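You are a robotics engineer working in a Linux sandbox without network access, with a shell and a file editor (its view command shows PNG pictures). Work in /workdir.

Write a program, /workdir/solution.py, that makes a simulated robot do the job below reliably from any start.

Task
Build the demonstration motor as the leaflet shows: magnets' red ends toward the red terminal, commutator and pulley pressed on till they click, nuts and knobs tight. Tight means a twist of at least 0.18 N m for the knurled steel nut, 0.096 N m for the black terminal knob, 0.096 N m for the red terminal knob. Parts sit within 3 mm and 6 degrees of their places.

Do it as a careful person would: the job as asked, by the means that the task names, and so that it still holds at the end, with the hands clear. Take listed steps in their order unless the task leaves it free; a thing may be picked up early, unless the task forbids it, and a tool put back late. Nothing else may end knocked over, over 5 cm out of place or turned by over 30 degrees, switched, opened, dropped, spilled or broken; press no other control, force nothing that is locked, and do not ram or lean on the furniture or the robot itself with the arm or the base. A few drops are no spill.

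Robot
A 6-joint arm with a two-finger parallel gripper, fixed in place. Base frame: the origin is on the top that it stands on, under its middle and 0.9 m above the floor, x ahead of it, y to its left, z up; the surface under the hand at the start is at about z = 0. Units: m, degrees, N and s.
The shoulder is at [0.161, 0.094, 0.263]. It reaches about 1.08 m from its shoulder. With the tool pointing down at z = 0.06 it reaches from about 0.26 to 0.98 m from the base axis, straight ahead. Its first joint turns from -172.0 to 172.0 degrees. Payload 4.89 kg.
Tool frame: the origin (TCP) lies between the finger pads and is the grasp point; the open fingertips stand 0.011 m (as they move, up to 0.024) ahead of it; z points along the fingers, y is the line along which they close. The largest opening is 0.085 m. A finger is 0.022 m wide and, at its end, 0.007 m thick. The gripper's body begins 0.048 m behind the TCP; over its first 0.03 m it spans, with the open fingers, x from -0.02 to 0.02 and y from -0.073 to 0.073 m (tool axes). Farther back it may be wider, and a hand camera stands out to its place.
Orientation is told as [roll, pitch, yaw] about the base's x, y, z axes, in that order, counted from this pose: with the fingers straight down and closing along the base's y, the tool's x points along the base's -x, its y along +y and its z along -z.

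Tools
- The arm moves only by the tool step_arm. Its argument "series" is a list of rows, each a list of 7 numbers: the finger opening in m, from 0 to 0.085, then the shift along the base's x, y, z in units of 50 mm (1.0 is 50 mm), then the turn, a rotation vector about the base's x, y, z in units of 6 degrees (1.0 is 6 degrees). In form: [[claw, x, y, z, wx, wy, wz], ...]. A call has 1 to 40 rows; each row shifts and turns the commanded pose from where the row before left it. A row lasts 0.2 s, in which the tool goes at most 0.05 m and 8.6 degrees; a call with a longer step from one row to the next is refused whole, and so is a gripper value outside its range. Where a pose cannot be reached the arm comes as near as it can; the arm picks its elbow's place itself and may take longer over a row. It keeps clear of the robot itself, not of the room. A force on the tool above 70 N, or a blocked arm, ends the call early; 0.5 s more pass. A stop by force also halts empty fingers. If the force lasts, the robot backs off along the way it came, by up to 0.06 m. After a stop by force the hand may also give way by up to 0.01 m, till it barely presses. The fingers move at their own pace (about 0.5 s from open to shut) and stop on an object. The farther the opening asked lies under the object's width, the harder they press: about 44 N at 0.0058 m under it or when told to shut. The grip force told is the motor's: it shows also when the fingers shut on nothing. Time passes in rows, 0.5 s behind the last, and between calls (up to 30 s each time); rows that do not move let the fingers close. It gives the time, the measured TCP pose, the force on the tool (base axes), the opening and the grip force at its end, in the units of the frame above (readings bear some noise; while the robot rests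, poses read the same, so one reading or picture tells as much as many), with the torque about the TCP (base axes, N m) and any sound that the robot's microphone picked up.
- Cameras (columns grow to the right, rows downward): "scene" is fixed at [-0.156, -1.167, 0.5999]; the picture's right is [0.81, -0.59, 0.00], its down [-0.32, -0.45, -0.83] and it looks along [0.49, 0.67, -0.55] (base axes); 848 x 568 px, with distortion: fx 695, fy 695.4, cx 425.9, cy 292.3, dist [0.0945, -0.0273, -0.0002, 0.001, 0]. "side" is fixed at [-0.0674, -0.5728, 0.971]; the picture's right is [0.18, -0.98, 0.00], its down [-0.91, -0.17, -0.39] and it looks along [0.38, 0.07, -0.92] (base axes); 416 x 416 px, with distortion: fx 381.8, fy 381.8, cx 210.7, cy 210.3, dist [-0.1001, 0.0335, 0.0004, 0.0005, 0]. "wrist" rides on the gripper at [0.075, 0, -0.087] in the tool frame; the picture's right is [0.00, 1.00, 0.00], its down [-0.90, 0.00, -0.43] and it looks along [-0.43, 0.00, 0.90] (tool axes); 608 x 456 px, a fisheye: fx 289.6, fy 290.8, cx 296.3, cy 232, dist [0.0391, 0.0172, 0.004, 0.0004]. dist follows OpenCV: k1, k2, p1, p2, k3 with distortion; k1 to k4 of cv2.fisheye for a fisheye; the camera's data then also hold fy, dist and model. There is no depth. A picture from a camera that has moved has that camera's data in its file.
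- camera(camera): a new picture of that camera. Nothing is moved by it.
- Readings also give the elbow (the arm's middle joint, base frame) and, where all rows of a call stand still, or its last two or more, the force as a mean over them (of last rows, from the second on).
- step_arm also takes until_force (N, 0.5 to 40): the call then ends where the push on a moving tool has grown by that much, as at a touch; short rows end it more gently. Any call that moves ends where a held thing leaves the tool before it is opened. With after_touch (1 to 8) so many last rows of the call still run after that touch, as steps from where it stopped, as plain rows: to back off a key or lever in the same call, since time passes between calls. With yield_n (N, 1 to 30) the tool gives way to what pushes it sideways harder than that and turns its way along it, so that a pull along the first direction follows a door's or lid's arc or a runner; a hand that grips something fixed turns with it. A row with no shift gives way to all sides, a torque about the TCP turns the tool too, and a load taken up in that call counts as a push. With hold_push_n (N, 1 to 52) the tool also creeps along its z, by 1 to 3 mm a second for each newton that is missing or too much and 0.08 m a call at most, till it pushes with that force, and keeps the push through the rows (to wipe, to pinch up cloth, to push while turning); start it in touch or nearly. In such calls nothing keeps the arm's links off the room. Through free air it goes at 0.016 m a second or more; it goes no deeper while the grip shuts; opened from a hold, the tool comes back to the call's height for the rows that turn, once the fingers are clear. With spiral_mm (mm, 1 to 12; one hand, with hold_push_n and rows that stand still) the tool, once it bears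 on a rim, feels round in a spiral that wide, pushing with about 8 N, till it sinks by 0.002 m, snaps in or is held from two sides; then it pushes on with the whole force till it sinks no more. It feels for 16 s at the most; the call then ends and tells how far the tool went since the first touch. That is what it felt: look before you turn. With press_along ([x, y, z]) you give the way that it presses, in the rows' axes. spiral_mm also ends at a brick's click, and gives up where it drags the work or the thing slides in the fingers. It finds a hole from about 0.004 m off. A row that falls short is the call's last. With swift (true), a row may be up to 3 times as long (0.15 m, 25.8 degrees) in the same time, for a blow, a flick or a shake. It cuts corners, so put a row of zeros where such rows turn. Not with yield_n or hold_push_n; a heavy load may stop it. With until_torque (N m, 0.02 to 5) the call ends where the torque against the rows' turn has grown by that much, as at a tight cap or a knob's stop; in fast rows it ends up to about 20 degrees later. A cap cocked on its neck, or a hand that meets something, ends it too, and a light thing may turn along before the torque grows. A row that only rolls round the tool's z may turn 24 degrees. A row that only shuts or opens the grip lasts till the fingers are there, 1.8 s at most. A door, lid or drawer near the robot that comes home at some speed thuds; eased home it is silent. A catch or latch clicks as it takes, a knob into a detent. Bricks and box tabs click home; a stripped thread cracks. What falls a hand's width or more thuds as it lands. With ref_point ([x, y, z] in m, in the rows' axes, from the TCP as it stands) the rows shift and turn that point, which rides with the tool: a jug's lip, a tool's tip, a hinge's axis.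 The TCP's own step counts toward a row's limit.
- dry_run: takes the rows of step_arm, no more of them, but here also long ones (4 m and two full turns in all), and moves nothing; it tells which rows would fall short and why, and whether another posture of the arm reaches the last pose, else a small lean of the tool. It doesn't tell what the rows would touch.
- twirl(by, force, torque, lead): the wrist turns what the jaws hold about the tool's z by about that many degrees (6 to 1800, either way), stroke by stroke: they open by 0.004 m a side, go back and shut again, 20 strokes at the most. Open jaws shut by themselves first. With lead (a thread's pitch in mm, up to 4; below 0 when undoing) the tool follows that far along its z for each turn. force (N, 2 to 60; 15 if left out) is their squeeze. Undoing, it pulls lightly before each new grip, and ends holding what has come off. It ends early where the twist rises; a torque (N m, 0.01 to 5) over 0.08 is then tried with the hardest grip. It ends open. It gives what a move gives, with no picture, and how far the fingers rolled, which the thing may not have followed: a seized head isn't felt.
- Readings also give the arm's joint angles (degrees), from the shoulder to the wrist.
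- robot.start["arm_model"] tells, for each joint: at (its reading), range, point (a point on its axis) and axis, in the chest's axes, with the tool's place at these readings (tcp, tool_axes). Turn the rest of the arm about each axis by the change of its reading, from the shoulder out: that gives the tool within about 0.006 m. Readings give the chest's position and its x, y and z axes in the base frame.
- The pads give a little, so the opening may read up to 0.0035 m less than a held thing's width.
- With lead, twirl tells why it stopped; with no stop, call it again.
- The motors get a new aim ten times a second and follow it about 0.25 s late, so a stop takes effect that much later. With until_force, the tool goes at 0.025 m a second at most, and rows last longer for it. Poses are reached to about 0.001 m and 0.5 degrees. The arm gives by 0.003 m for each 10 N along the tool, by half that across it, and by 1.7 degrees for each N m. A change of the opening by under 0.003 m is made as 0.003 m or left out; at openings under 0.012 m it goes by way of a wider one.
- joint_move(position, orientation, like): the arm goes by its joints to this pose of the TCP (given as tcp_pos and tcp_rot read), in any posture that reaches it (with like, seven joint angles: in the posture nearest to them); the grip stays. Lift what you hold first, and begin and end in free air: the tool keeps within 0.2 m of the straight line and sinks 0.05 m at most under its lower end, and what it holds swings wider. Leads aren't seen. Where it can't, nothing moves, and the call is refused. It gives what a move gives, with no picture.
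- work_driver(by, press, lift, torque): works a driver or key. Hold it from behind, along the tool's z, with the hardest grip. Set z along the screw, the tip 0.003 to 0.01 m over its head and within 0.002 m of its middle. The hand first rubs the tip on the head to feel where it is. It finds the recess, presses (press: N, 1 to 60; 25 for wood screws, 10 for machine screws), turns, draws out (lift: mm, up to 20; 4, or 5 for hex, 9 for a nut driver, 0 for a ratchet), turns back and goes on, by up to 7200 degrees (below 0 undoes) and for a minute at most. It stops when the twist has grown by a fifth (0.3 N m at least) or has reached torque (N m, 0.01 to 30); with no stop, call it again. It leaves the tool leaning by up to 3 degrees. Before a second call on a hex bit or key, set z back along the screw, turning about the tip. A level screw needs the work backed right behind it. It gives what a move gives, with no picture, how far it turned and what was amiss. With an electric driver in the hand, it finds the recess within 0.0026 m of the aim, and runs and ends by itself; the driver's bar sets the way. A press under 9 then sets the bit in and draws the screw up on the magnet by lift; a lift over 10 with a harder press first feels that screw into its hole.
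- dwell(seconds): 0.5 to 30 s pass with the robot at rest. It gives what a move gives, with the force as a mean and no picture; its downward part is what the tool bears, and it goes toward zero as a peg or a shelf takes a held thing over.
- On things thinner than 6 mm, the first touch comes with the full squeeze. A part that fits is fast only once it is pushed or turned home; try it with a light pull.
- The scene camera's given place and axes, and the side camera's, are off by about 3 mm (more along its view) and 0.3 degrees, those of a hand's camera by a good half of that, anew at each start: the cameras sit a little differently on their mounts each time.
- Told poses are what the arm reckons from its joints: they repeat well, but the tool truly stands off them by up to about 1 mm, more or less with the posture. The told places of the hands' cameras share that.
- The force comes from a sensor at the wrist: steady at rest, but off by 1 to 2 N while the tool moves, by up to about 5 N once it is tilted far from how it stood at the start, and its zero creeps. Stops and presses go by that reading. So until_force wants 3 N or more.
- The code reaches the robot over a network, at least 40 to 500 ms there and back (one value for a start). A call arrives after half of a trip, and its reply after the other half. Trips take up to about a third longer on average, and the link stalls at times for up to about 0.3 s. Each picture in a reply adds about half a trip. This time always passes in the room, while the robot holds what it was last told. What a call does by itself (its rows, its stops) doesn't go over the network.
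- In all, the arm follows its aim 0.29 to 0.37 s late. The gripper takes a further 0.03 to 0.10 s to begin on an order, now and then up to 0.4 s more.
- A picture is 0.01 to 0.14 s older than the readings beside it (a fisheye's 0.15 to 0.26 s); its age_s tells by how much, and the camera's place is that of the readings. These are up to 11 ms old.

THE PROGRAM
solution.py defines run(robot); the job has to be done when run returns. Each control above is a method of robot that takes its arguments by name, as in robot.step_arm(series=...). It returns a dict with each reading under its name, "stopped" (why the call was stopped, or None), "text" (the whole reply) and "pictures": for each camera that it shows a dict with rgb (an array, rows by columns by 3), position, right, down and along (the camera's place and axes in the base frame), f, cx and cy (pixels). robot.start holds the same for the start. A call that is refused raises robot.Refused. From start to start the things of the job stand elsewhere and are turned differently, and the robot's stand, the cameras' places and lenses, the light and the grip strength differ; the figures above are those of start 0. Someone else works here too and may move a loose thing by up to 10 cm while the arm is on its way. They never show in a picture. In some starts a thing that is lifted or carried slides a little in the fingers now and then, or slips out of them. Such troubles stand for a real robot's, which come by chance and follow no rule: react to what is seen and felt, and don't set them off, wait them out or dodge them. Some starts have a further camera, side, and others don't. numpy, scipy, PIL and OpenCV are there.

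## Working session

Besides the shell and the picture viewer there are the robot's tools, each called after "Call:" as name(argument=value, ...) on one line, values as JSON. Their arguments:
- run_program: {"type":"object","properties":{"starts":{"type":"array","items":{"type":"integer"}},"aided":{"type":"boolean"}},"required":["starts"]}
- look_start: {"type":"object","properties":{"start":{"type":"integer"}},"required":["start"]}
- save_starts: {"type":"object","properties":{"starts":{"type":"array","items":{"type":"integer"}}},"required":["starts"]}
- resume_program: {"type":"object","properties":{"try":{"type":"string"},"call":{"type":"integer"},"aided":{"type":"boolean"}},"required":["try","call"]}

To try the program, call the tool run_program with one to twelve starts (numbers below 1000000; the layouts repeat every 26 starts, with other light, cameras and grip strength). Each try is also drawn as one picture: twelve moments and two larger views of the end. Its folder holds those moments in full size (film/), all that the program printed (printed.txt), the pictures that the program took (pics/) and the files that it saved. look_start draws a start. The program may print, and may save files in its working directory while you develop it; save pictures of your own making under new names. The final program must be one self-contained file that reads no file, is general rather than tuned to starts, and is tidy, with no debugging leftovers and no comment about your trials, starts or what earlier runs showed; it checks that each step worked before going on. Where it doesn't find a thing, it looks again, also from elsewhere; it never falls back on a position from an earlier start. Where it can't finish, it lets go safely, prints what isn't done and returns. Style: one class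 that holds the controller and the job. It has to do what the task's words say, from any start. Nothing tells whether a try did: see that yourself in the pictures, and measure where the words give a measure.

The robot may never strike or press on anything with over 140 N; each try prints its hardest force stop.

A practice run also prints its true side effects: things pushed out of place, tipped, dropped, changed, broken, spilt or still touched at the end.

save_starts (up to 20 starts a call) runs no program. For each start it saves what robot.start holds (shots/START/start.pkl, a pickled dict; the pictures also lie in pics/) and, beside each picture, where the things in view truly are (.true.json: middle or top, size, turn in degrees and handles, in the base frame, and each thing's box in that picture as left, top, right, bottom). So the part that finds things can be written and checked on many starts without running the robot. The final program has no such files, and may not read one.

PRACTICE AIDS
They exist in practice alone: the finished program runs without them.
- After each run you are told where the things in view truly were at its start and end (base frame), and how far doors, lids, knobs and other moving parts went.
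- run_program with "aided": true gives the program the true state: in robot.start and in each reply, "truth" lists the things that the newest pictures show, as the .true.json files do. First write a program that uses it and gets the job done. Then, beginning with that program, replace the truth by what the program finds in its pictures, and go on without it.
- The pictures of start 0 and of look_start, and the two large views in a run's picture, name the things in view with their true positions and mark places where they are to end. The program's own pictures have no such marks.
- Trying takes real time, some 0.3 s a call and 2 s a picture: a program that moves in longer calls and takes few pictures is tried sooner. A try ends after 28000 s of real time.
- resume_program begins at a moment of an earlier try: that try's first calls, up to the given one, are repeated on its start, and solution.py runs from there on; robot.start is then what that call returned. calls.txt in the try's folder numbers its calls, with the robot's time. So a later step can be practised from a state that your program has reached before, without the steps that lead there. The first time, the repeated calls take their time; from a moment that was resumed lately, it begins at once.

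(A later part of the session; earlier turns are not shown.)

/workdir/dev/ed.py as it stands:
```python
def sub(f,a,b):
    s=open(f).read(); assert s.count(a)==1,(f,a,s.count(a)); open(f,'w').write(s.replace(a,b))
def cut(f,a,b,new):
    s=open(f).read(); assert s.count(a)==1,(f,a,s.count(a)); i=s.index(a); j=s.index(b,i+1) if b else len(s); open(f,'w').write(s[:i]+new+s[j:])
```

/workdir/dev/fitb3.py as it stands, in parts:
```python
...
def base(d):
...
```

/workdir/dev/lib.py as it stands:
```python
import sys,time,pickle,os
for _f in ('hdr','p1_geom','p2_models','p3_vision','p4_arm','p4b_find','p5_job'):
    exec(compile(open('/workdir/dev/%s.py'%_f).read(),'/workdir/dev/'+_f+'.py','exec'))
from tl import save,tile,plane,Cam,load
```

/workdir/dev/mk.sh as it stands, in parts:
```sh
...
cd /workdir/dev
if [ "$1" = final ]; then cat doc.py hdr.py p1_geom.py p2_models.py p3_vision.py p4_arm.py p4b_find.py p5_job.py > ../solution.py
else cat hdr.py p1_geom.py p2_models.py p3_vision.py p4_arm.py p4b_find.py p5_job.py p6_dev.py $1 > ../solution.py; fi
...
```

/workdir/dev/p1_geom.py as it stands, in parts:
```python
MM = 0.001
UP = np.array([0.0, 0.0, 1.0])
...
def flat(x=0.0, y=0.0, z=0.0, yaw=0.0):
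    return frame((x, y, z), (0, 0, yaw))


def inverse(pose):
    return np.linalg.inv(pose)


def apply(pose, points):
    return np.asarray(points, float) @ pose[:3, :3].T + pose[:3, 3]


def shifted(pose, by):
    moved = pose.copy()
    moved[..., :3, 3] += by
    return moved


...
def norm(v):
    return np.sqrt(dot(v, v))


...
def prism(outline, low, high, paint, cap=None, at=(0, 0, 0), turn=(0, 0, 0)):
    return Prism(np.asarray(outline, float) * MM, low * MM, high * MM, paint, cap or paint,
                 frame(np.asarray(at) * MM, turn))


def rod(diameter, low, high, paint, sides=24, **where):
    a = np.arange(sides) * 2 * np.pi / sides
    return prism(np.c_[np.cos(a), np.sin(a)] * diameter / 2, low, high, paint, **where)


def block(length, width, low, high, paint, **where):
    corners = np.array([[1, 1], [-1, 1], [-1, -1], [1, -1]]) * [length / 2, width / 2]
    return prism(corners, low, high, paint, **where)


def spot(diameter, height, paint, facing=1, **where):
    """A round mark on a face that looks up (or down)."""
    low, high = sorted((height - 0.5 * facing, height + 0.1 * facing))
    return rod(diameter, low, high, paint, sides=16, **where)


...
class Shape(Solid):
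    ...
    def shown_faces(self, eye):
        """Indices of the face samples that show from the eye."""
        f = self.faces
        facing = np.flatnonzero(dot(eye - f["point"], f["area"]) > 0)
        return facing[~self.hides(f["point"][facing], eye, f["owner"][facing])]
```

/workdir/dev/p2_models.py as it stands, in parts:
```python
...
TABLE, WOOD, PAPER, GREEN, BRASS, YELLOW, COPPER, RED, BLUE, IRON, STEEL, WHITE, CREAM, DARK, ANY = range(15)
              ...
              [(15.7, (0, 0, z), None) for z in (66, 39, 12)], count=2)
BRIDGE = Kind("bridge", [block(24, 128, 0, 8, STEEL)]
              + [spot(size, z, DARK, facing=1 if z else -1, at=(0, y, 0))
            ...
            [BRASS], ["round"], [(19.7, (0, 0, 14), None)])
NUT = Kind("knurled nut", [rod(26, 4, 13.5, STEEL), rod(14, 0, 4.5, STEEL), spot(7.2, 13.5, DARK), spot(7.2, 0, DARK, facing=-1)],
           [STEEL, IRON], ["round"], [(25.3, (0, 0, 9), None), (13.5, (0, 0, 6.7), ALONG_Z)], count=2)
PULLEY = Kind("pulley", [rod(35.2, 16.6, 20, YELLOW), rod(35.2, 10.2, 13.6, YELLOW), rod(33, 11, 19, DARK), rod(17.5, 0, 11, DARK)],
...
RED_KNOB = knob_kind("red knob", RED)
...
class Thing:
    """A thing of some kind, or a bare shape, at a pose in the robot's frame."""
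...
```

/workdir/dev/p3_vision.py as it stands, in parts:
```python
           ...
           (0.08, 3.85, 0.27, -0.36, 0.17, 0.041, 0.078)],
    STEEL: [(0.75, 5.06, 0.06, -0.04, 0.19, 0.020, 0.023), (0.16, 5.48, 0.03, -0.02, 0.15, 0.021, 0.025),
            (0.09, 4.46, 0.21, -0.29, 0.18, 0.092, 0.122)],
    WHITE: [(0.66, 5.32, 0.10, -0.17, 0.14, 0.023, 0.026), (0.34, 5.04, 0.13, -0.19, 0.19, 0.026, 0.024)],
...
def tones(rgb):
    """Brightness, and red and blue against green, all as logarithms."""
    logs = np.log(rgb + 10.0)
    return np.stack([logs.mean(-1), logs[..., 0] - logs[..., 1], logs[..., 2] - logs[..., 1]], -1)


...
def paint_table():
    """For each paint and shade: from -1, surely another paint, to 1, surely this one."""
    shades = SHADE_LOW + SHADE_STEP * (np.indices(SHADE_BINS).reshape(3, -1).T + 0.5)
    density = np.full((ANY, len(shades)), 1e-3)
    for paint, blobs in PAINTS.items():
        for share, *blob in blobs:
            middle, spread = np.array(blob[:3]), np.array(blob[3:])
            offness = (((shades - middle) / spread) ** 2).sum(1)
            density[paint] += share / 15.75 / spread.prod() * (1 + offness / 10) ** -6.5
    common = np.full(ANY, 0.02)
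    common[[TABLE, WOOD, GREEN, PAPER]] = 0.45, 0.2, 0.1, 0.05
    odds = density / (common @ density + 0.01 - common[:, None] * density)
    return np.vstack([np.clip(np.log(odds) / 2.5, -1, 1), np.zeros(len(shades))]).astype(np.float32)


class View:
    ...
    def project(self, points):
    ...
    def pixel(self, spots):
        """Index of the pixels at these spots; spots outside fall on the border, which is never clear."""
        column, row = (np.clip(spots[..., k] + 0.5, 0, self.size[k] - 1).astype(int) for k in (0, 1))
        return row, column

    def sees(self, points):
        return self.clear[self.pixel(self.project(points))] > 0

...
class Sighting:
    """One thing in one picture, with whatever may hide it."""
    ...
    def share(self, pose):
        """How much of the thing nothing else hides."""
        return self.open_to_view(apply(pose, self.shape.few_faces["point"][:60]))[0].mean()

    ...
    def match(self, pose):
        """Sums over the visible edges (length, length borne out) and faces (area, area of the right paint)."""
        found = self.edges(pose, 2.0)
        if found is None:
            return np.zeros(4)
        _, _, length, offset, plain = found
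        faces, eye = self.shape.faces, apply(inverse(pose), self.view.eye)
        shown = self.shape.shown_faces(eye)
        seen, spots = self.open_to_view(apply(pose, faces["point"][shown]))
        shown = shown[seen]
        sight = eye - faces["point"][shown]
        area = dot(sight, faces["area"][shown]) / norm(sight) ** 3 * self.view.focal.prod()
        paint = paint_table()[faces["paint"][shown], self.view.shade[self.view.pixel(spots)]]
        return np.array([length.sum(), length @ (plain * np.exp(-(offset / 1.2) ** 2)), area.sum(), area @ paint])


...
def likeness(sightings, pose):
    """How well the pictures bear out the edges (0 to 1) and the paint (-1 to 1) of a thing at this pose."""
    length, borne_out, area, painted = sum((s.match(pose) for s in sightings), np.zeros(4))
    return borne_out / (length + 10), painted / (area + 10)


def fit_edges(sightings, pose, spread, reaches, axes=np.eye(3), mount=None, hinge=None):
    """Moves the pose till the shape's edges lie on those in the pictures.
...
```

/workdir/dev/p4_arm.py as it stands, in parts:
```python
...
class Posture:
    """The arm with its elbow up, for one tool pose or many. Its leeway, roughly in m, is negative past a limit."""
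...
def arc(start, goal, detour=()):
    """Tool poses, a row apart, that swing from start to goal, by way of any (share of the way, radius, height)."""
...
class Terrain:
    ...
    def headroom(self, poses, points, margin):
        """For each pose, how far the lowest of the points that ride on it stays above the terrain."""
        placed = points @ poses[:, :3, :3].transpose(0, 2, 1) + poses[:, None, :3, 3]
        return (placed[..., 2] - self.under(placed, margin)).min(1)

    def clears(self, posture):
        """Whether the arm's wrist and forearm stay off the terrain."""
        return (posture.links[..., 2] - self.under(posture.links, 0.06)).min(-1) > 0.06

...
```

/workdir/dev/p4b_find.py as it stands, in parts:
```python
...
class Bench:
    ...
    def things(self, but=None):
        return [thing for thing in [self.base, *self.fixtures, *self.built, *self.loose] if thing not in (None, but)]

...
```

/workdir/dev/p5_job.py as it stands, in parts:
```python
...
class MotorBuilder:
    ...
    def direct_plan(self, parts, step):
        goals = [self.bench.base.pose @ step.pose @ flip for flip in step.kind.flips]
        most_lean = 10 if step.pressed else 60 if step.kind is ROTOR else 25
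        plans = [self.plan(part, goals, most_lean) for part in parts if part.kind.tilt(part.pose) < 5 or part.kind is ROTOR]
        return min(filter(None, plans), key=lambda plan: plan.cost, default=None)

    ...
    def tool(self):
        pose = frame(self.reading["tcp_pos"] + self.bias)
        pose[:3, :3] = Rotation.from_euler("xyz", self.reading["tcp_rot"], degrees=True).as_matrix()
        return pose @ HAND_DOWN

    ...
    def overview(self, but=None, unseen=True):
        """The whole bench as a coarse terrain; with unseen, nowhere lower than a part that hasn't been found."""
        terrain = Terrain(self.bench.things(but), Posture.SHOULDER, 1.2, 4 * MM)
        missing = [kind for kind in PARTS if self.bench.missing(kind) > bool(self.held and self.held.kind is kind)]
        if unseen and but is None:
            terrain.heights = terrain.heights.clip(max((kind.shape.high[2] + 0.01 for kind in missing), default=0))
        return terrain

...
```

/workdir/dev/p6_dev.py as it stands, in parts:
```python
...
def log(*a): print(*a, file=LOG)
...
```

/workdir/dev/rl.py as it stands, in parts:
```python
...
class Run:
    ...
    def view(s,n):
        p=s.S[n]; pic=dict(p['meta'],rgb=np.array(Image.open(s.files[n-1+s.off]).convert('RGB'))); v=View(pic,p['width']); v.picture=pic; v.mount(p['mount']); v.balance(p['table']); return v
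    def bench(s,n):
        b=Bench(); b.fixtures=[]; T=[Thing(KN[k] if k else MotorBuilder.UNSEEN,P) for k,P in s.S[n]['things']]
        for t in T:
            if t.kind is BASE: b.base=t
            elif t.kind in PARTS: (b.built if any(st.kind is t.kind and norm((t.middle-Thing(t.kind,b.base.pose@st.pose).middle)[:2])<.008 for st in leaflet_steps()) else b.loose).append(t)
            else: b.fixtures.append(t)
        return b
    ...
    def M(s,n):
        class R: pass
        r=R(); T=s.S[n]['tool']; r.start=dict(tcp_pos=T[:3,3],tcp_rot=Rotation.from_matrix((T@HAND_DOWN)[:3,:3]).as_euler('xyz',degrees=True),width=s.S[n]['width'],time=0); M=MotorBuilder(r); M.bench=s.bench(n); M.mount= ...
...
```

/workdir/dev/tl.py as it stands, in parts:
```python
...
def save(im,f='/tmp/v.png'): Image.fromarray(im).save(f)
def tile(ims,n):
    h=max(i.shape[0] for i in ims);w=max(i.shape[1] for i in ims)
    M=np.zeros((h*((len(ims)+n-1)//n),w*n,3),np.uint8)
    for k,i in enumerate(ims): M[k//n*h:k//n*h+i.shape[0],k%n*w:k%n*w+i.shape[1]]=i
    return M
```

View /workdir/runs/026_start4/film.png

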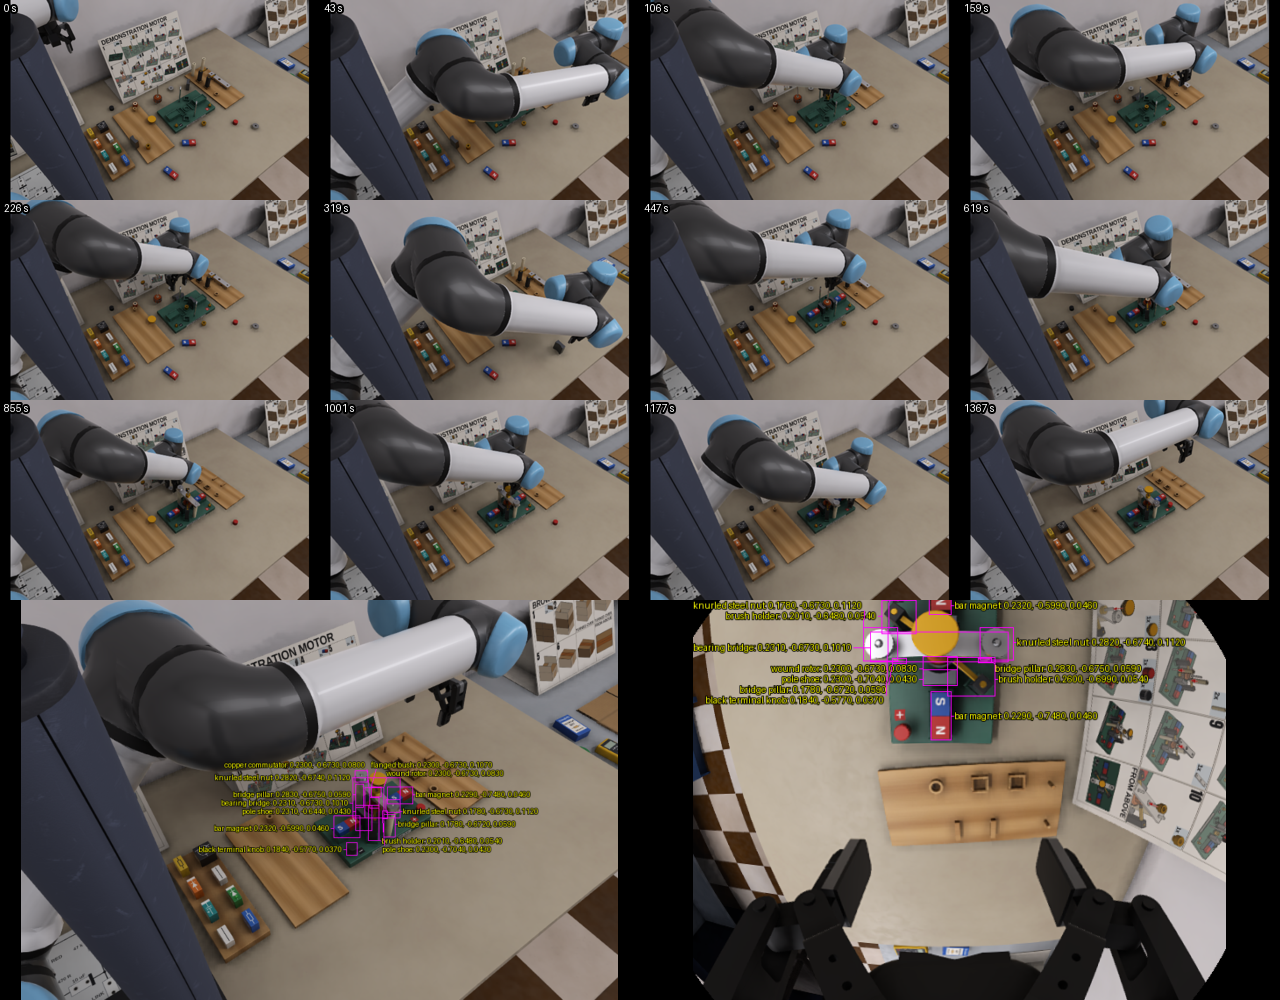

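```bash
cd /workdir/runs; grep -n "==" 026_start6/log.txt | tail -32; sed -n 1,50p 026_start6/log.txt | cut -c1-220 | grep -v "   pic\|#"; grep -n "nut" 026_start6/log.txt | cut -c1-200 | head -80
```

```text
98:== t142 [266 s real, cpu 49] bearing cup: done
147:== t202 [356 s real, cpu 57] first pole shoe: done
172:== t230 [404 s real, cpu 59] second pole shoe: done
181:== t245 [423 s real, cpu 60] the bar magnet slipped out of the fingers
224:== t301 [535 s real, cpu 67] first magnet: done
254:== t339 [612 s real, cpu 69] second magnet: done
280:== t370 [662 s real, cpu 73] rotor: done
324:== t428 [758 s real, cpu 80] commutator: done
352:== t462 [811 s real, cpu 82] first brush holder: done
379:== t498 [868 s real, cpu 84] second brush holder: done
420:== t562 [980 s real, cpu 98] first pillar: done
441:== t591 [1029 s real, cpu 100] second pillar: done
446:== t599 [1038 s real, cpu 101] something isn't where it was
463:== t623 [1073 s real, cpu 106] something isn't where it was
511:== t684 [1174 s real, cpu 113] bridge: done
546:== t728 [1279 s real, cpu 116] flanged bush: done
634:== t872 [1495 s real, cpu 136] no knurled nut was found
671:== t931 [1576 s real, cpu 143] something isn't where it was
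722:== t1008 [1680 s real, cpu 154] something isn't where it was
771:== t1082 [1780 s real, cpu 164] something isn't where it was
821:== t1159 [1880 s real, cpu 175] something isn't where it was
851:== t1194 [1931 s real, cpu 182] something isn't where it was
901:== t1268 [2034 s real, cpu 192] something isn't where it was
952:== t1345 [2138 s real, cpu 204] something isn't where it was
983:== t1381 [2185 s real, cpu 211] something isn't where it was
1014:== t1416 [2233 s real, cpu 218] something isn't where it was
1065:== t1493 [2334 s real, cpu 230] something isn't where it was
1160:== t1655 [2557 s real, cpu 254] no knurled nut was found
1161:== t1655 [2557 s real, cpu 254] giving up: too many setbacks
1163:== t1660 [2561 s real, cpu 254] not done: first nut, second nut, pulley, red knob, black knob
     guess bridge [243.  33.  23.] tilt 0 score 0.67
     guess bridge [243.  33.  23.] tilt 0 score 0.74
     guess bar magnet [ -27. -158.    8.] tilt 0 score 0.86
     guess bar magnet [-241.  -73.   17.] tilt 0 score 0.84
     guess rotor [ 21. 121.  60.] tilt 0 score 0.80
     guess brush holder [187.  38.  45.] tilt 0 score 0.76
     guess black knob [168.  38.  28.] tilt 0 score 0.64
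     guess brush holder [185.  92.  44.] tilt 0 score 0.75
     guess black knob [165.  92.  22.] tilt 60 score 0.64
     guess pillar [168. 144.  48.] tilt 0 score 0.73
     guess pillar [-128.  -23.    8.] tilt 90 score 0.47
     guess pillar [-124.   45.   17.] tilt 89 score 0.52
     guess pillar [180. 186.   8.] tilt 90 score 0.59
     guess pillar [129.  52.   7.] tilt 90 score 0.49
     guess pillar [233. 147.  48.] tilt 0 score 0.65
     guess pole shoe [-299.   36.   23.] tilt 0 score 0.68
     guess pole shoe [-192.   80.   31.] tilt 0 score 0.67
     guess pulley [-188.   22.   19.] tilt 0 score 0.71
     guess knurled nut [338. -24.   7.] tilt 0 score 0.48
     guess knurled nut [288. 221.   7.] tilt 0 score 0.38
49:     guess knurled nut [338. -24.   7.] tilt 0 score 0.48
50:     guess knurled nut [288. 221.   7.] tilt 0 score 0.38
61:   find_parts missing ['knurled nut'] cpu 33
73:   find_parts missing ['knurled nut'] cpu 2
109:   find_parts missing ['knurled nut'] cpu 1
121:   find_parts missing ['knurled nut'] cpu 1
193:   find_parts missing ['pulley', 'knurled nut'] cpu 3
291:   find_parts missing ['pulley', 'knurled nut'] cpu 2
394:   find_parts missing ['pulley', 'knurled nut'] cpu 9
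445:   review ['knurled nut 0.19 GONE']
456:     guess knurled nut [338. -25.   7.] tilt 0 score 0.45
457:     guess knurled nut [338. -25.   7.] tilt 0 score 0.45
458:   find_parts missing ['pulley', 'knurled nut'] cpu 3
462:   review ['knurled nut 0.25 GONE']
474:     guess knurled nut [338. -25.   7.] tilt 0 score 0.37
475:   find_parts missing ['pulley', 'knurled nut'] cpu 3
566:     guess knurled nut [338. -25.   7.] tilt 0 score 0.52
567:   find_parts missing ['knurled nut'] cpu 2
577:     guess knurled nut [338. -25.   7.] tilt 0 score 0.43
578:     guess knurled nut [338. -25.   7.] tilt 0 score 0.42
579:   find_parts missing ['knurled nut'] cpu 2
589:     guess knurled nut [338. -25.   7.] tilt 0 score 0.41
590:     guess knurled nut [337. -25.   7.] tilt 0 score 0.41
591:   find_parts missing ['knurled nut'] cpu 3
610:     guess knurled nut [338. -24.   7.] tilt 0 score 0.42
611:     guess knurled nut [288. 220.   7.] tilt 0 score 0.43
612:   find_parts missing ['knurled nut'] cpu 2
631:     guess knurled nut [338. -24.   7.] tilt 0 score 0.44
632:     guess knurled nut [289. 221.   8.] tilt 0 score 0.38
633:   find_parts missing ['knurled nut'] cpu 2
634:== t872 [1495 s real, cpu 136] no knurled nut was found
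653:     guess knurled nut [338. -24.   7.] tilt 0 score 0.50
654:   find_parts missing ['knurled nut'] cpu 2
664:     guess knurled nut [338. -25.   7.] tilt 0 score 0.61
665:   find_parts missing ['knurled nut'] cpu 1
666:   plan knurled nut [337.5 -24.7   7.1] tilt 0 cost 6.2 w25 gap 12 lean 15/15 leeway 0.003 cpu 0.3
670:   review ['knurled nut 0.24 GONE']
682:     guess knurled nut [338. -25.   7.] tilt 0 score 0.43
683:     guess knurled nut [338. -25.   7.] tilt 0 score 0.44
684:   find_parts missing ['knurled nut'] cpu 3
703:     guess knurled nut [338. -24.   7.] tilt 0 score 0.51
704:   find_parts missing ['knurled nut'] cpu 2
714:     guess knurled nut [338. -25.   7.] tilt 0 score 0.58
715:     guess knurled nut [338. -25.   7.] tilt 0 score 0.58
716:   find_parts missing ['knurled nut'] cpu 2
717:   plan knurled nut [337.5 -24.6   7. ] tilt 0 cost 6.2 w25 gap 12 lean 15/15 leeway 0.003 cpu 0.2
721:   review ['knurled nut 0.23 GONE']
733:   find_parts missing ['knurled nut'] cpu 2
752:     guess knurled nut [338. -25.   7.] tilt 0 score 0.52
753:   find_parts missing ['knurled nut'] cpu 1
763:     guess knurled nut [337. -25.   7.] tilt 0 score 0.47
764:     guess knurled nut [337. -25.   7.] tilt 0 score 0.47
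765:   find_parts missing ['knurled nut'] cpu 2
766:   plan knurled nut [337.4 -24.8   7.4] tilt 0 cost 6.2 w25 gap 12 lean 15/15 leeway 0.003 cpu 0.2
770:   review ['knurled nut 0.24 GONE']
782:     guess knurled nut [338. -25.   7.] tilt 0 score 0.44
783:     guess knurled nut [338. -25.   7.] tilt 0 score 0.44
784:   find_parts missing ['knurled nut'] cpu 3
803:     guess knurled nut [338. -25.   7.] tilt 0 score 0.52
804:   find_parts missing ['knurled nut'] cpu 2
814:     guess knurled nut [337. -25.   7.] tilt 0 score 0.58
815:   find_parts missing ['knurled nut'] cpu 1
816:   plan knurled nut [337.4 -24.7   7.2] tilt 0 cost 6.2 w25 gap 12 lean 15/15 leeway 0.003 cpu 0.2
820:   review ['knurled nut 0.22 GONE']
832:     guess knurled nut [338. -25.   7.] tilt 0 score 0.47
833:     guess knurled nut [338. -25.   7.] tilt 0 score 0.47
834:   find_parts missing ['knurled nut'] cpu 3
844:     guess knurled nut [337. -25.   7.] tilt 0 score 0.46
845:   find_parts missing ['knurled nut'] cpu 1
846:   plan knurled nut [337.5 -24.6   7.1] tilt 0 cost 6.2 w25 gap 12 lean 15/15 leeway 0.003 cpu 0.2
850:   review ['knurled nut 0.21 GONE']
862:     guess knurled nut [338. -25.   7.] tilt 0 score 0.43
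863:   find_parts missing ['knurled nut'] cpu 3
882:     guess knurled nut [338. -25.   7.] tilt 0 score 0.53
883:   find_parts missing ['knurled nut'] cpu 2
893:     guess knurled nut [337. -25.   7.] tilt 0 score 0.57
894:     guess knurled nut [337. -25.   7.] tilt 0 score 0.57
895:   find_parts missing ['knurled nut'] cpu 2
896:   plan knurled nut [337.2 -24.6   7.4] tilt 0 cost 6.2 w25 gap 12 lean 15/15 leeway 0.003 cpu 0.2
900:   review ['knurled nut 0.24 GONE']
```

View /workdir/runs/026_start6/film.png

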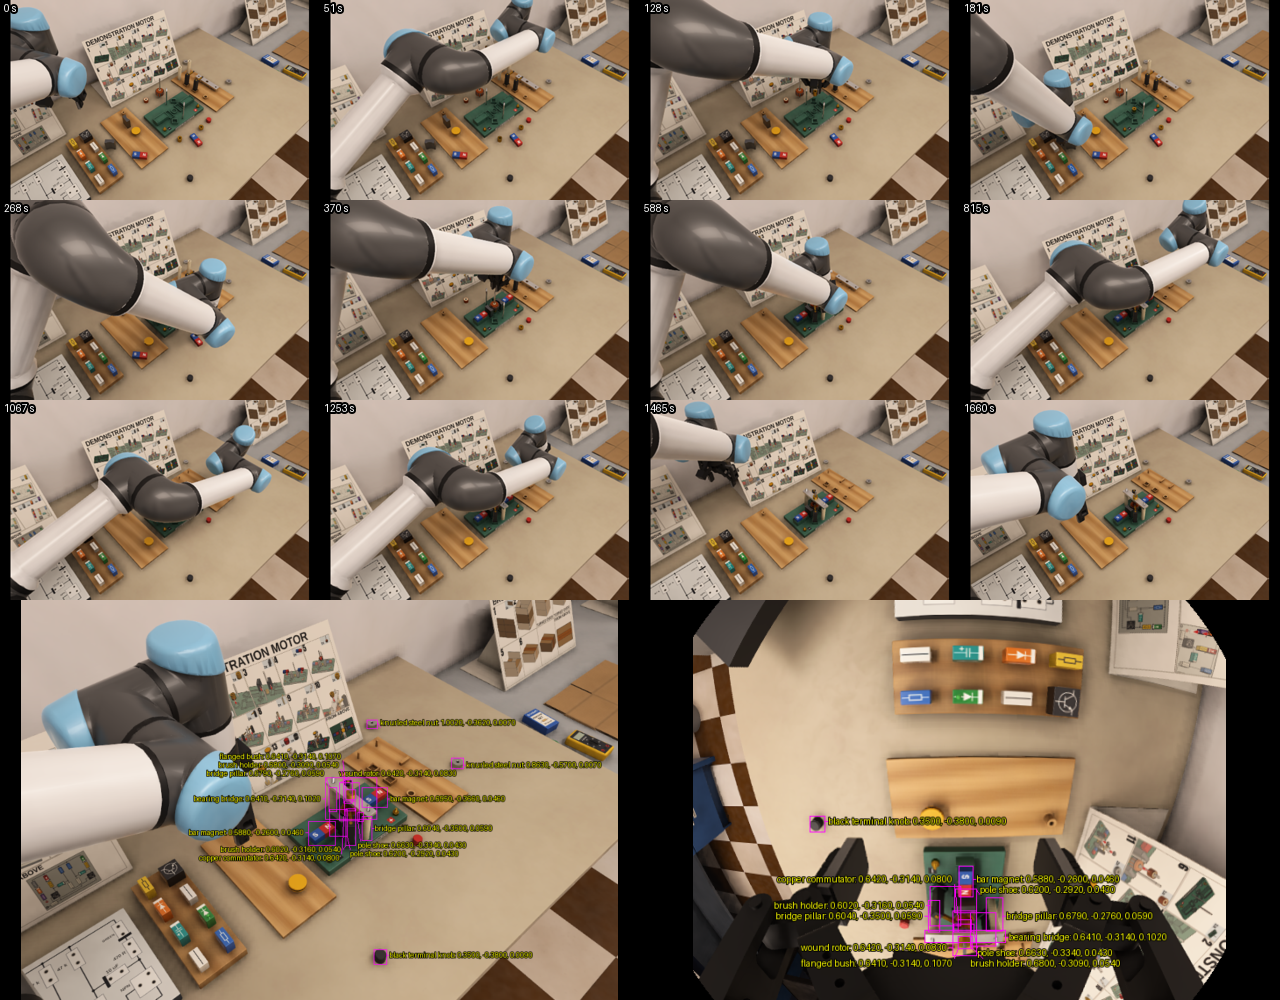

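```bash
cd /workdir/dev; sed -n 654,672p ../runs/026_start6/log.txt | cut -c1-200; cat > t1.py <<'E'
from rl import *
r=Run('026_start6')
import re
L=open(r.d+'/log.txt').read().split('\n')
ns=[int(l.split()[1]) for l in L[634:672] if l.startswith('   pic')]
print(ns)
b=r.bench(ns[-1]); ims=[]
P=[apply(b.base.pose,(0.3375,-0.0247,0.007)),apply(b.base.pose,(0.288,0.2205,0.007))]
for p in P:
  for n in ns:
    v=r.view(n)
    if v.sees(p[None])[0] and norm(v.eye-p)<.36:
        z=4;size=200; lo=v.project(p)-size/z/2
        im=cv2.warpAffine(v.picture['rgb'],np.array([[z,0,-lo[0]*z],[0,z,-lo[1]*z]]),(size,size),flags=cv2.INTER_CUBIC)
        t=Thing(NUT,flat(*p[:2],0)); s=Sighting(t,v,b.things(but=None)[:5])
        pose=fit_edges([s],t.pose,(2,2,0,0,0,0),(4,3,2,1.5)); e,pa=likeness([s],pose)
        cv2.putText(im,'%d e%.2f p%.2f d%.0f'%(n,e,pa,norm(v.eye-p)*1000),(4,16),0,.45,(255,255,0),1); ims.append(im)
save(tile(ims,6))
E
python3 t1.py
```

```text
   find_parts missing ['knurled nut'] cpu 2
  #436 t916 look_round/look_at/travel  n22 tcp [338.4   6.5  80.1] F[-0.2 -0.4 -0.7] Tz0.02 w85.2 j7 34
   pic 180 look_round/look_at/look
  #438 t919 look_round/look_at/travel  n7 tcp [306.6 -52.   76.1] F[-0.5  0.2 -0.9] Tz-0.03 w85.2 j7 30
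   pic 181 look_round/look_at/look
  #440 t922 look_round/look_at/travel  n8 tcp [353.6 -89.6  81.9] F[-0.7  0.  -0.8] Tz0.03 w85.2 j7 13
   pic 182 look_round/look_at/look
  #442 t926 look_round/look_at/travel  n8 tcp [380.7 -41.1  78.8] F[-1.3  0.1 -1.1] Tz0.11 w85.2 j7 31
   pic 183 look_round/look_at/look
   base False [0. 0. 0.] 0.00 like 0.00
     guess knurled nut [338. -25.   7.] tilt 0 score 0.61
   find_parts missing ['knurled nut'] cpu 1
   plan knurled nut [337.5 -24.7   7.1] tilt 0 cost 6.2 w25 gap 12 lean 15/15 leeway 0.003 cpu 0.3
   dry None
  #445 t931 pick/travel  n11 tcp [323.7 -27.   92.1] F[-0.5 -0.  -1.3] Tz0.02 w37.2 j7 -5
   pic 184 pick/look
   review ['knurled nut 0.24 GONE']
== t931 [1576 s real, cpu 143] something isn't where it was
   dry None
[171, 172, 173, 174, 175, 176, 177, 178, 179, 180, 181, 182, 183, 184]
```

View /tmp/v.png

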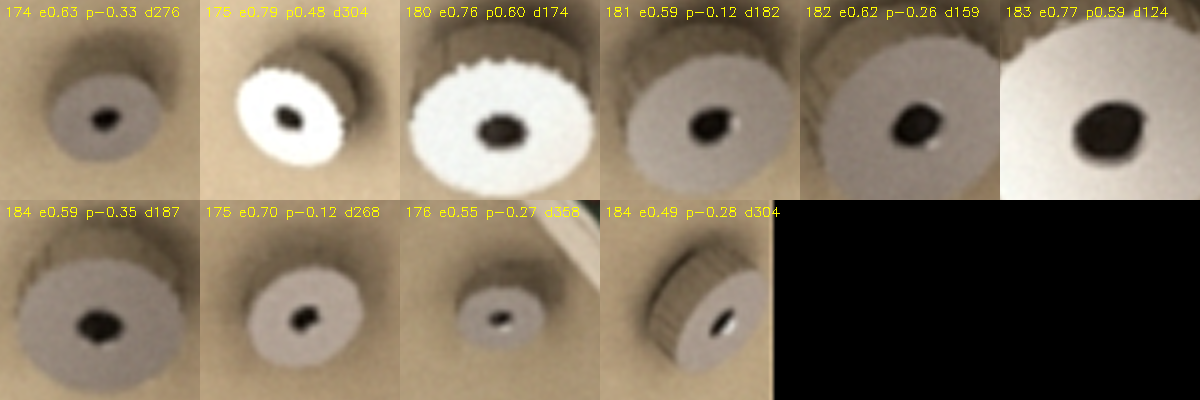

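```bash
cd /workdir/dev; ls ../runs | tail -32 | tr '\n' ' '; sed -n 1,40p tp.py; cat > t2.py <<'E'
from rl import *
for name in ['024_start0','024_start2','024_start3','024_start4','026_start0','026_start4','026_start27','026_start6']:
    r=Run(name); tops=[];sides=[];sc=[]
    for n in sorted(r.S)[6:140:2]:
        b=r.bench(n)
        if not b.base: continue
        nuts=[t for t in b.loose if t.kind is NUT]
        if name=='026_start6': nuts=[Thing(NUT,b.base.pose@flat(0.3375,-0.0247,0)),Thing(NUT,b.base.pose@flat(0.288,0.2205,0))]
        v=None
        for t in nuts:
            if norm(r.S[n]['meta']['position']-t.middle)>.33: continue
            v=v or r.view(n); s=Sighting(t,v,b.things(but=t))
            if s.share(t.pose)<.9: continue
            f=t.shape.faces; sh=t.shape.shown_faces(apply(inverse(t.pose),v.eye)); P=apply(t.pose,f['point'][sh]); px=v.pixel(v.project(P))
            tn=tones(v.balanced[px]); rad=norm(f['point'][sh][:,:2]); top=(f['area'][sh][:,2]>0)&(rad>.006)&(rad<.011); side=(abs(f['area'][sh][:,2])<1e-12)&(rad>.01)
            tops.append(np.median(tn[top],0)); sides.append(np.median(tn[side],0) if side.any() else np.full(3,np.nan)); sc.append([*likeness([s],t.pose),paint_table()[STEEL,v.shade[px]][top].mean()])
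    print(name,len(tops))
    for a,c,d in list(zip(tops,sides,sc))[:8]: print('   ',a,c,np.array(d))
E
python3 t2.py
```

```text
008_start35 008_start39 008_start41 008_start45 008_start46 008_start48 008_start49 008_start50 009_start0 010_start0 011_start0 012_start0 013_start0 014_start0 015_start0 016_start0 017_start0 018_start0 019_start0 020_start0 021_start0 022_start0 023_start0 024_start0 024_start2 024_start3 024_start4 025_start3 026_start0 026_start27 026_start4 026_start6 from tf import *
FK={k.name:k for k in (PLAIN_TRAY,FITTED_TRAY,RACK,LEAFLET)}
def bench(S):
    B,V=load_views(S); b=Bench(); b.base=Thing(BASE,B); b.fixtures+=[Thing(FK[n],p) for n,p in pickle.load(open('furn.pkl','rb'))[S]]; return b,V
def uptilt(t): return min(tilt_of(t.pose@f) for f in t.kind.flips)
if __name__=='__main__':
  for S in map(int,sys.argv[1:]):
    b,V=bench(S); t0=time.time(); DEBUG.clear(); b.find_parts(V,b.LOW,b.HIGH,[.008,.017,.026,.035,.046]); T=truth(S); line='%d %.0fs n%d '%(S,time.time()-t0,len(DEBUG)); sc={id(g.thing):g.score for g in DEBUG}; errs=[]
    for t in b.loose:
        m=min(T,key=lambda o:norm(o.middle-t.middle)); d=norm(m.middle-t.middle); line+='%s %.2f'%(t.kind.name[-4:],sc[id(t)])
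        ok=m.kind is t.kind and d<.003 and abs(uptilt(t)-min(m.tilt,180-m.tilt))<6 and (m.tilt>3 or t.kind.angle_between(t.pose,m.pose)<6)
        if t.kind in (PULLEY,RED_KNOB) and d>.02: line+=' t%.0f'%uptilt(t)
        elif not ok: line+=' BAD(%s d%.0f t%.0f/%.0f a%.0f)'%(m.kind.name[-4:],d*1000,uptilt(t),m.tilt,t.kind.angle_between(t.pose,m.pose))
        line+=', '
    rej=[g for g in DEBUG if g.thing and g.thing not in b.loose and g.score>.4 and not b.overlaps(g.thing)]
    print(line,'MISSING' if len(b.loose)<18 else '',[k.name for k in PARTS if b.missing(k)],'rej',[(g.thing.kind.name[-4:],round(float(g.score),2)) for g in rej])
    pickle.dump([(t.kind.name,t.pose) for t in b.loose],open('/tmp/loose%d.pkl'%S,'wb'))
024_start0 0
024_start2 4
    [ 4.86  0.08 -0.07] [ 4.53  0.12 -0.21] [ 0.72 -0.01  0.73]
    [ 4.94  0.08 -0.07] [ 4.52  0.13 -0.21] [0.61 0.18 0.76]
    [ 4.93  0.09 -0.07] [ 4.56  0.13 -0.2 ] [0.55 0.29 0.85]
    [ 5.07  0.07 -0.06] [ 4.56  0.12 -0.19] [0.71 0.57 0.87]
024_start3 17
    [ 5.39  0.03 -0.02] [ 4.62  0.11 -0.17] [0.73 0.49 1.  ]
    [ 5.22  0.05 -0.03] [ 4.59  0.11 -0.17] [0.71 0.44 1.  ]
    [5.38 0.01 0.02] [ 4.78  0.1  -0.12] [0.6  0.69 1.  ]
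    [ 4.89  0.06 -0.05] [ 4.57  0.13 -0.2 ] [ 0.74 -0.05  0.97]
    [ 5.01  0.05 -0.04] [ 4.58  0.12 -0.19] [0.67 0.09 0.99]
    [ 5.44  0.03 -0.02] [ 4.52  0.13 -0.2 ] [0.65 0.65 1.  ]
    [ 4.96  0.07 -0.05] [ 4.6   0.12 -0.19] [0.56 0.06 0.9 ]
    [ 4.97  0.07 -0.05] [ 4.62  0.12 -0.2 ] [ 0.74 -0.03  0.99]
024_start4 17
    [ 5.17  0.07 -0.09] [ 4.64  0.12 -0.2 ] [ 0.72 -0.12  0.48]
    [ 5.14  0.07 -0.09] [ 4.64  0.13 -0.21] [ 0.63 -0.18  0.44]
    [ 5.15  0.07 -0.07] [ 4.58  0.12 -0.2 ] [0.68 0.03 0.79]
    [ 5.13  0.08 -0.09] [ 4.64  0.12 -0.2 ] [ 0.63 -0.42  0.08]
    [ 5.15  0.07 -0.08] [ 4.57  0.12 -0.2 ] [ 0.68 -0.18  0.53]
    [ 5.17  0.07 -0.07] [ 4.61  0.12 -0.19] [0.75 0.27 0.93]
    [ 5.16  0.07 -0.09] [ 4.6   0.13 -0.21] [ 0.7  -0.14  0.45]
    [ 5.16  0.07 -0.09] [ 4.58  0.13 -0.21] [ 0.66 -0.25  0.19]
026_start0 15
    [ 5.03  0.08 -0.07] [ 4.57  0.14 -0.22] [ 0.66 -0.24  0.56]
    [ 5.03  0.08 -0.07] [ 4.59  0.14 -0.22] [ 0.57 -0.13  0.66]
    [ 5.25  0.03 -0.02] [ 4.52  0.13 -0.21] [0.78 0.46 1.  ]
    [ 4.83  0.09 -0.08] [ 4.64  0.14 -0.21] [ 0.67 -0.42  0.13]
    [ 4.88  0.09 -0.08] [ 4.65  0.13 -0.22] [ 0.68 -0.18  0.09]
    [ 5.05  0.08 -0.07] [ 4.63  0.13 -0.22] [0.63 0.13 0.87]
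    [ 5.01  0.09 -0.08] [ 4.58  0.14 -0.22] [0.79 0.04 0.38]
    [ 5.12  0.08 -0.07] [ 4.54  0.14 -0.23] [0.81 0.24 0.83]
026_start4 26
    [ 5.19  0.07 -0.06] [ 4.7   0.12 -0.17] [0.79 0.43 1.  ]
    [ 5.2   0.07 -0.06] [ 4.67  0.12 -0.16] [0.76 0.51 1.  ]
    [ 5.2   0.07 -0.06] [ 4.69  0.12 -0.18] [0.73 0.48 1.  ]
    [ 5.26  0.07 -0.06] [ 4.79  0.11 -0.17] [0.75 0.61 1.  ]
    [ 5.23  0.07 -0.08] [ 4.69  0.12 -0.2 ] [0.61 0.17 0.75]
    [ 4.95  0.07 -0.06] [ 4.7   0.11 -0.18] [0.45 0.1  0.93]
    [ 4.9   0.07 -0.06] [ 4.58  0.12 -0.19] [0.61 0.14 0.98]
    [ 5.32  0.05 -0.06] [ 4.54  0.11 -0.17] [0.76 0.36 1.  ]
026_start27 24
    [ 5.41  0.01 -0.01] [ 4.72  0.11 -0.13] [0.7  0.68 1.  ]
    [ 5.44  0.01 -0.  ] [ 4.72  0.1  -0.13] [0.74 0.69 1.  ]
    [ 5.33  0.04 -0.04] [ 4.52  0.14 -0.21] [0.82 0.52 1.  ]
    [ 5.39  0.03 -0.03] [ 4.57  0.11 -0.17] [0.77 0.57 1.  ]
    [ 5.29  0.05 -0.05] [ 4.56  0.13 -0.21] [0.78 0.25 1.  ]
    [ 5.18  0.06 -0.06] [ 4.57  0.14 -0.21] [0.69 0.12 1.  ]
    [ 5.37  0.03 -0.03] [ 4.59  0.12 -0.18] [0.79 0.6  1.  ]
    [ 5.18  0.06 -0.06] [ 4.58  0.13 -0.21] [0.68 0.37 1.  ]
026_start6 13
    [ 5.3   0.02 -0.  ] [ 4.64  0.14 -0.2 ] [0.72 0.52 1.  ]
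    [ 5.02  0.1  -0.08] [ 4.52  0.15 -0.22] [ 0.63 -0.15  0.07]
    [ 4.98  0.1  -0.08] [ 4.48  0.16 -0.24] [ 0.49 -0.09  0.  ]
    [ 5.01  0.1  -0.08] [ 4.48  0.15 -0.23] [ 0.56 -0.16 -0.02]
    [ 4.94  0.09 -0.08] [ 4.53  0.15 -0.23] [ 0.47 -0.2  -0.07]
    [ 5.01  0.1  -0.09] [ 4.51  0.15 -0.23] [ 0.42 -0.28 -0.11]
    [ 4.97  0.1  -0.08] [ 4.6   0.15 -0.23] [ 0.47 -0.22 -0.07]
    [ 4.84  0.1  -0.09] [ 4.61  0.15 -0.22] [ 0.47 -0.31 -0.2 ]
```

```bash
cd /workdir/dev; python3 - <<'E'
from ed import *
sub('p3_vision.py','''    STEEL: [(0.75, 5.06, 0.06, -0.04, 0.19, 0.020, 0.023), (0.16, 5.48, 0.03, -0.02, 0.15, 0.021, 0.025),
            (0.09, 4.46, 0.21, -0.29, 0.18, 0.092, 0.122)],''','''    STEEL: [(0.50, 4.99, 0.08, -0.07, 0.16, 0.018, 0.020), (0.42, 5.32, 0.04, -0.03, 0.18, 0.022, 0.026),
            (0.08, 4.46, 0.21, -0.29, 0.18, 0.092, 0.122)],''')
sub('p3_vision.py','common[[TABLE, WOOD, GREEN, PAPER]] = 0.45, 0.2, 0.1, 0.05','common[[TABLE, WOOD, GREEN]] = 0.45, 0.2, 0.1')
sub('p3_vision.py','''        shown = self.shape.shown_faces(eye)
''','''        shown = self.shape.shown_faces(eye)
        shown = shown[faces["paint"][shown] != ANY]
''')
sub('p2_models.py','[rod(26, 4, 13.5, STEEL), rod(14, 0, 4.5, STEEL), spot(7.2, 13.5, DARK), spot(7.2, 0, DARK, facing=-1)],\n','[rod(26, 4, 13.5, ANY, cap=STEEL), rod(14, 0, 4.5, ANY, cap=STEEL), spot(7.2, 13.5, DARK),\n                           spot(7.2, 0, DARK, facing=-1)],\n')
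sub('p2_models.py','[block(24, 128, 0, 8, STEEL)]','[block(24, 128, 0, 8, ANY, cap=STEEL)]')
sub('p1_geom.py','high * MM, paint, cap or paint,','high * MM, paint, paint if cap is None else cap,')
E
python3 t2.py | awk 'NR%3==0'; cat > t3.py <<'E'
from rl import *
r=Run('026_start0'); n=max(r.S); M=r.M(n); b=M.bench
knob=[t for t in b.loose if t.kind is RED_KNOB]; st=M.steps[-2]
p=M.direct_plan(knob,st); tool=p.part.pose@p.grasp; goal=shifted(tool@M.BACK_OFF,UP*.03)
print(p.cost,tool,Posture(tool).leeway,Posture(goal).leeway,Posture(goal).roll,Posture(M.tool).roll)
terrain,probes=M.overview(),M.probes(p.width+p.gap)
poses=arc(M.tool,goal); lack=(M.CLEARANCE-terrain.headroom(poses,probes,.02)).clip(0); print(lack*1000)
along = np.r_[0, np.cumsum(norm(np.diff(poses[:, :3, 3], axis=0)))]
poses[:, 2, 3] += (lack - np.abs(along[:, None] - along)).max(1)
P=Posture(poses); print(P.leeway*1000,P.roll,terrain.clears(P))
E
python3 t3.py
```

```text
    [ 4.86  0.08 -0.07] [ 4.53  0.12 -0.21] [0.72 0.84 0.98]
    [ 5.07  0.07 -0.06] [ 4.56  0.12 -0.19] [0.71 0.96 1.  ]
    [ 5.22  0.05 -0.03] [ 4.59  0.11 -0.17] [0.71 0.89 1.  ]
    [ 5.01  0.05 -0.04] [ 4.58  0.12 -0.19] [0.67 0.9  1.  ]
    [ 4.97  0.07 -0.05] [ 4.62  0.12 -0.2 ] [0.74 0.88 1.  ]
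    [ 5.14  0.07 -0.09] [ 4.64  0.13 -0.21] [0.63 0.75 0.98]
    [ 5.15  0.07 -0.08] [ 4.57  0.12 -0.2 ] [0.68 0.8  1.  ]
    [ 5.16  0.07 -0.09] [ 4.58  0.13 -0.21] [0.66 0.65 0.81]
    [ 5.03  0.08 -0.07] [ 4.59  0.14 -0.22] [0.57 0.74 1.  ]
    [ 4.88  0.09 -0.08] [ 4.65  0.13 -0.22] [0.68 0.81 1.  ]
    [ 5.12  0.08 -0.07] [ 4.54  0.14 -0.23] [0.81 0.82 1.  ]
    [ 5.2   0.07 -0.06] [ 4.67  0.12 -0.16] [0.76 0.92 1.  ]
    [ 5.23  0.07 -0.08] [ 4.69  0.12 -0.2 ] [0.61 0.86 1.  ]
    [ 5.32  0.05 -0.06] [ 4.54  0.11 -0.17] [0.76 0.96 1.  ]
    [ 5.44  0.01 -0.  ] [ 4.72  0.1  -0.13] [0.74 0.94 1.  ]
    [ 5.29  0.05 -0.05] [ 4.56  0.13 -0.21] [0.78 0.91 1.  ]
    [ 5.18  0.06 -0.06] [ 4.58  0.13 -0.21] [0.68 0.92 1.  ]
    [ 5.02  0.1  -0.08] [ 4.52  0.15 -0.22] [0.63 0.75 1.  ]
    [ 4.94  0.09 -0.08] [ 4.53  0.15 -0.23] [0.47 0.74 0.99]
    [ 4.84  0.1  -0.09] [ 4.61  0.15 -0.22] [0.47 0.71 0.99]
8.594930335402008 [[-0.77 -0.55  0.32  0.5 ]
 [-0.51  0.83  0.21 -0.78]
 [-0.38  0.   -0.92  0.03]
 [ 0.    0.    0.    1.  ]] 0.01595675572180255 0.010653307579767568 -110.55719311774432 -0.594681329499477
[  7.82  14.67  21.28   0.     0.     0.     0.     0.     0.     0.    67.82 177.74 190.22 197.7  199.4  143.49]
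[ 87.67  94.18  99.01 105.87 110.85 115.52 121.26 128.25 136.67 110.    82.5   54.96  31.38   9.59 -10.3  -22.67] [  -0.59   -7.86  -15.13  -22.4   -29.69  -36.98  -44.28  -51.6   -58.92  -66.25  -73.6   -80.96  -88.33  -95.72 -103.13 -110.56] [ True  True  True  True  True  True  True  True  True  True  True  True  True  True  True  True]
```

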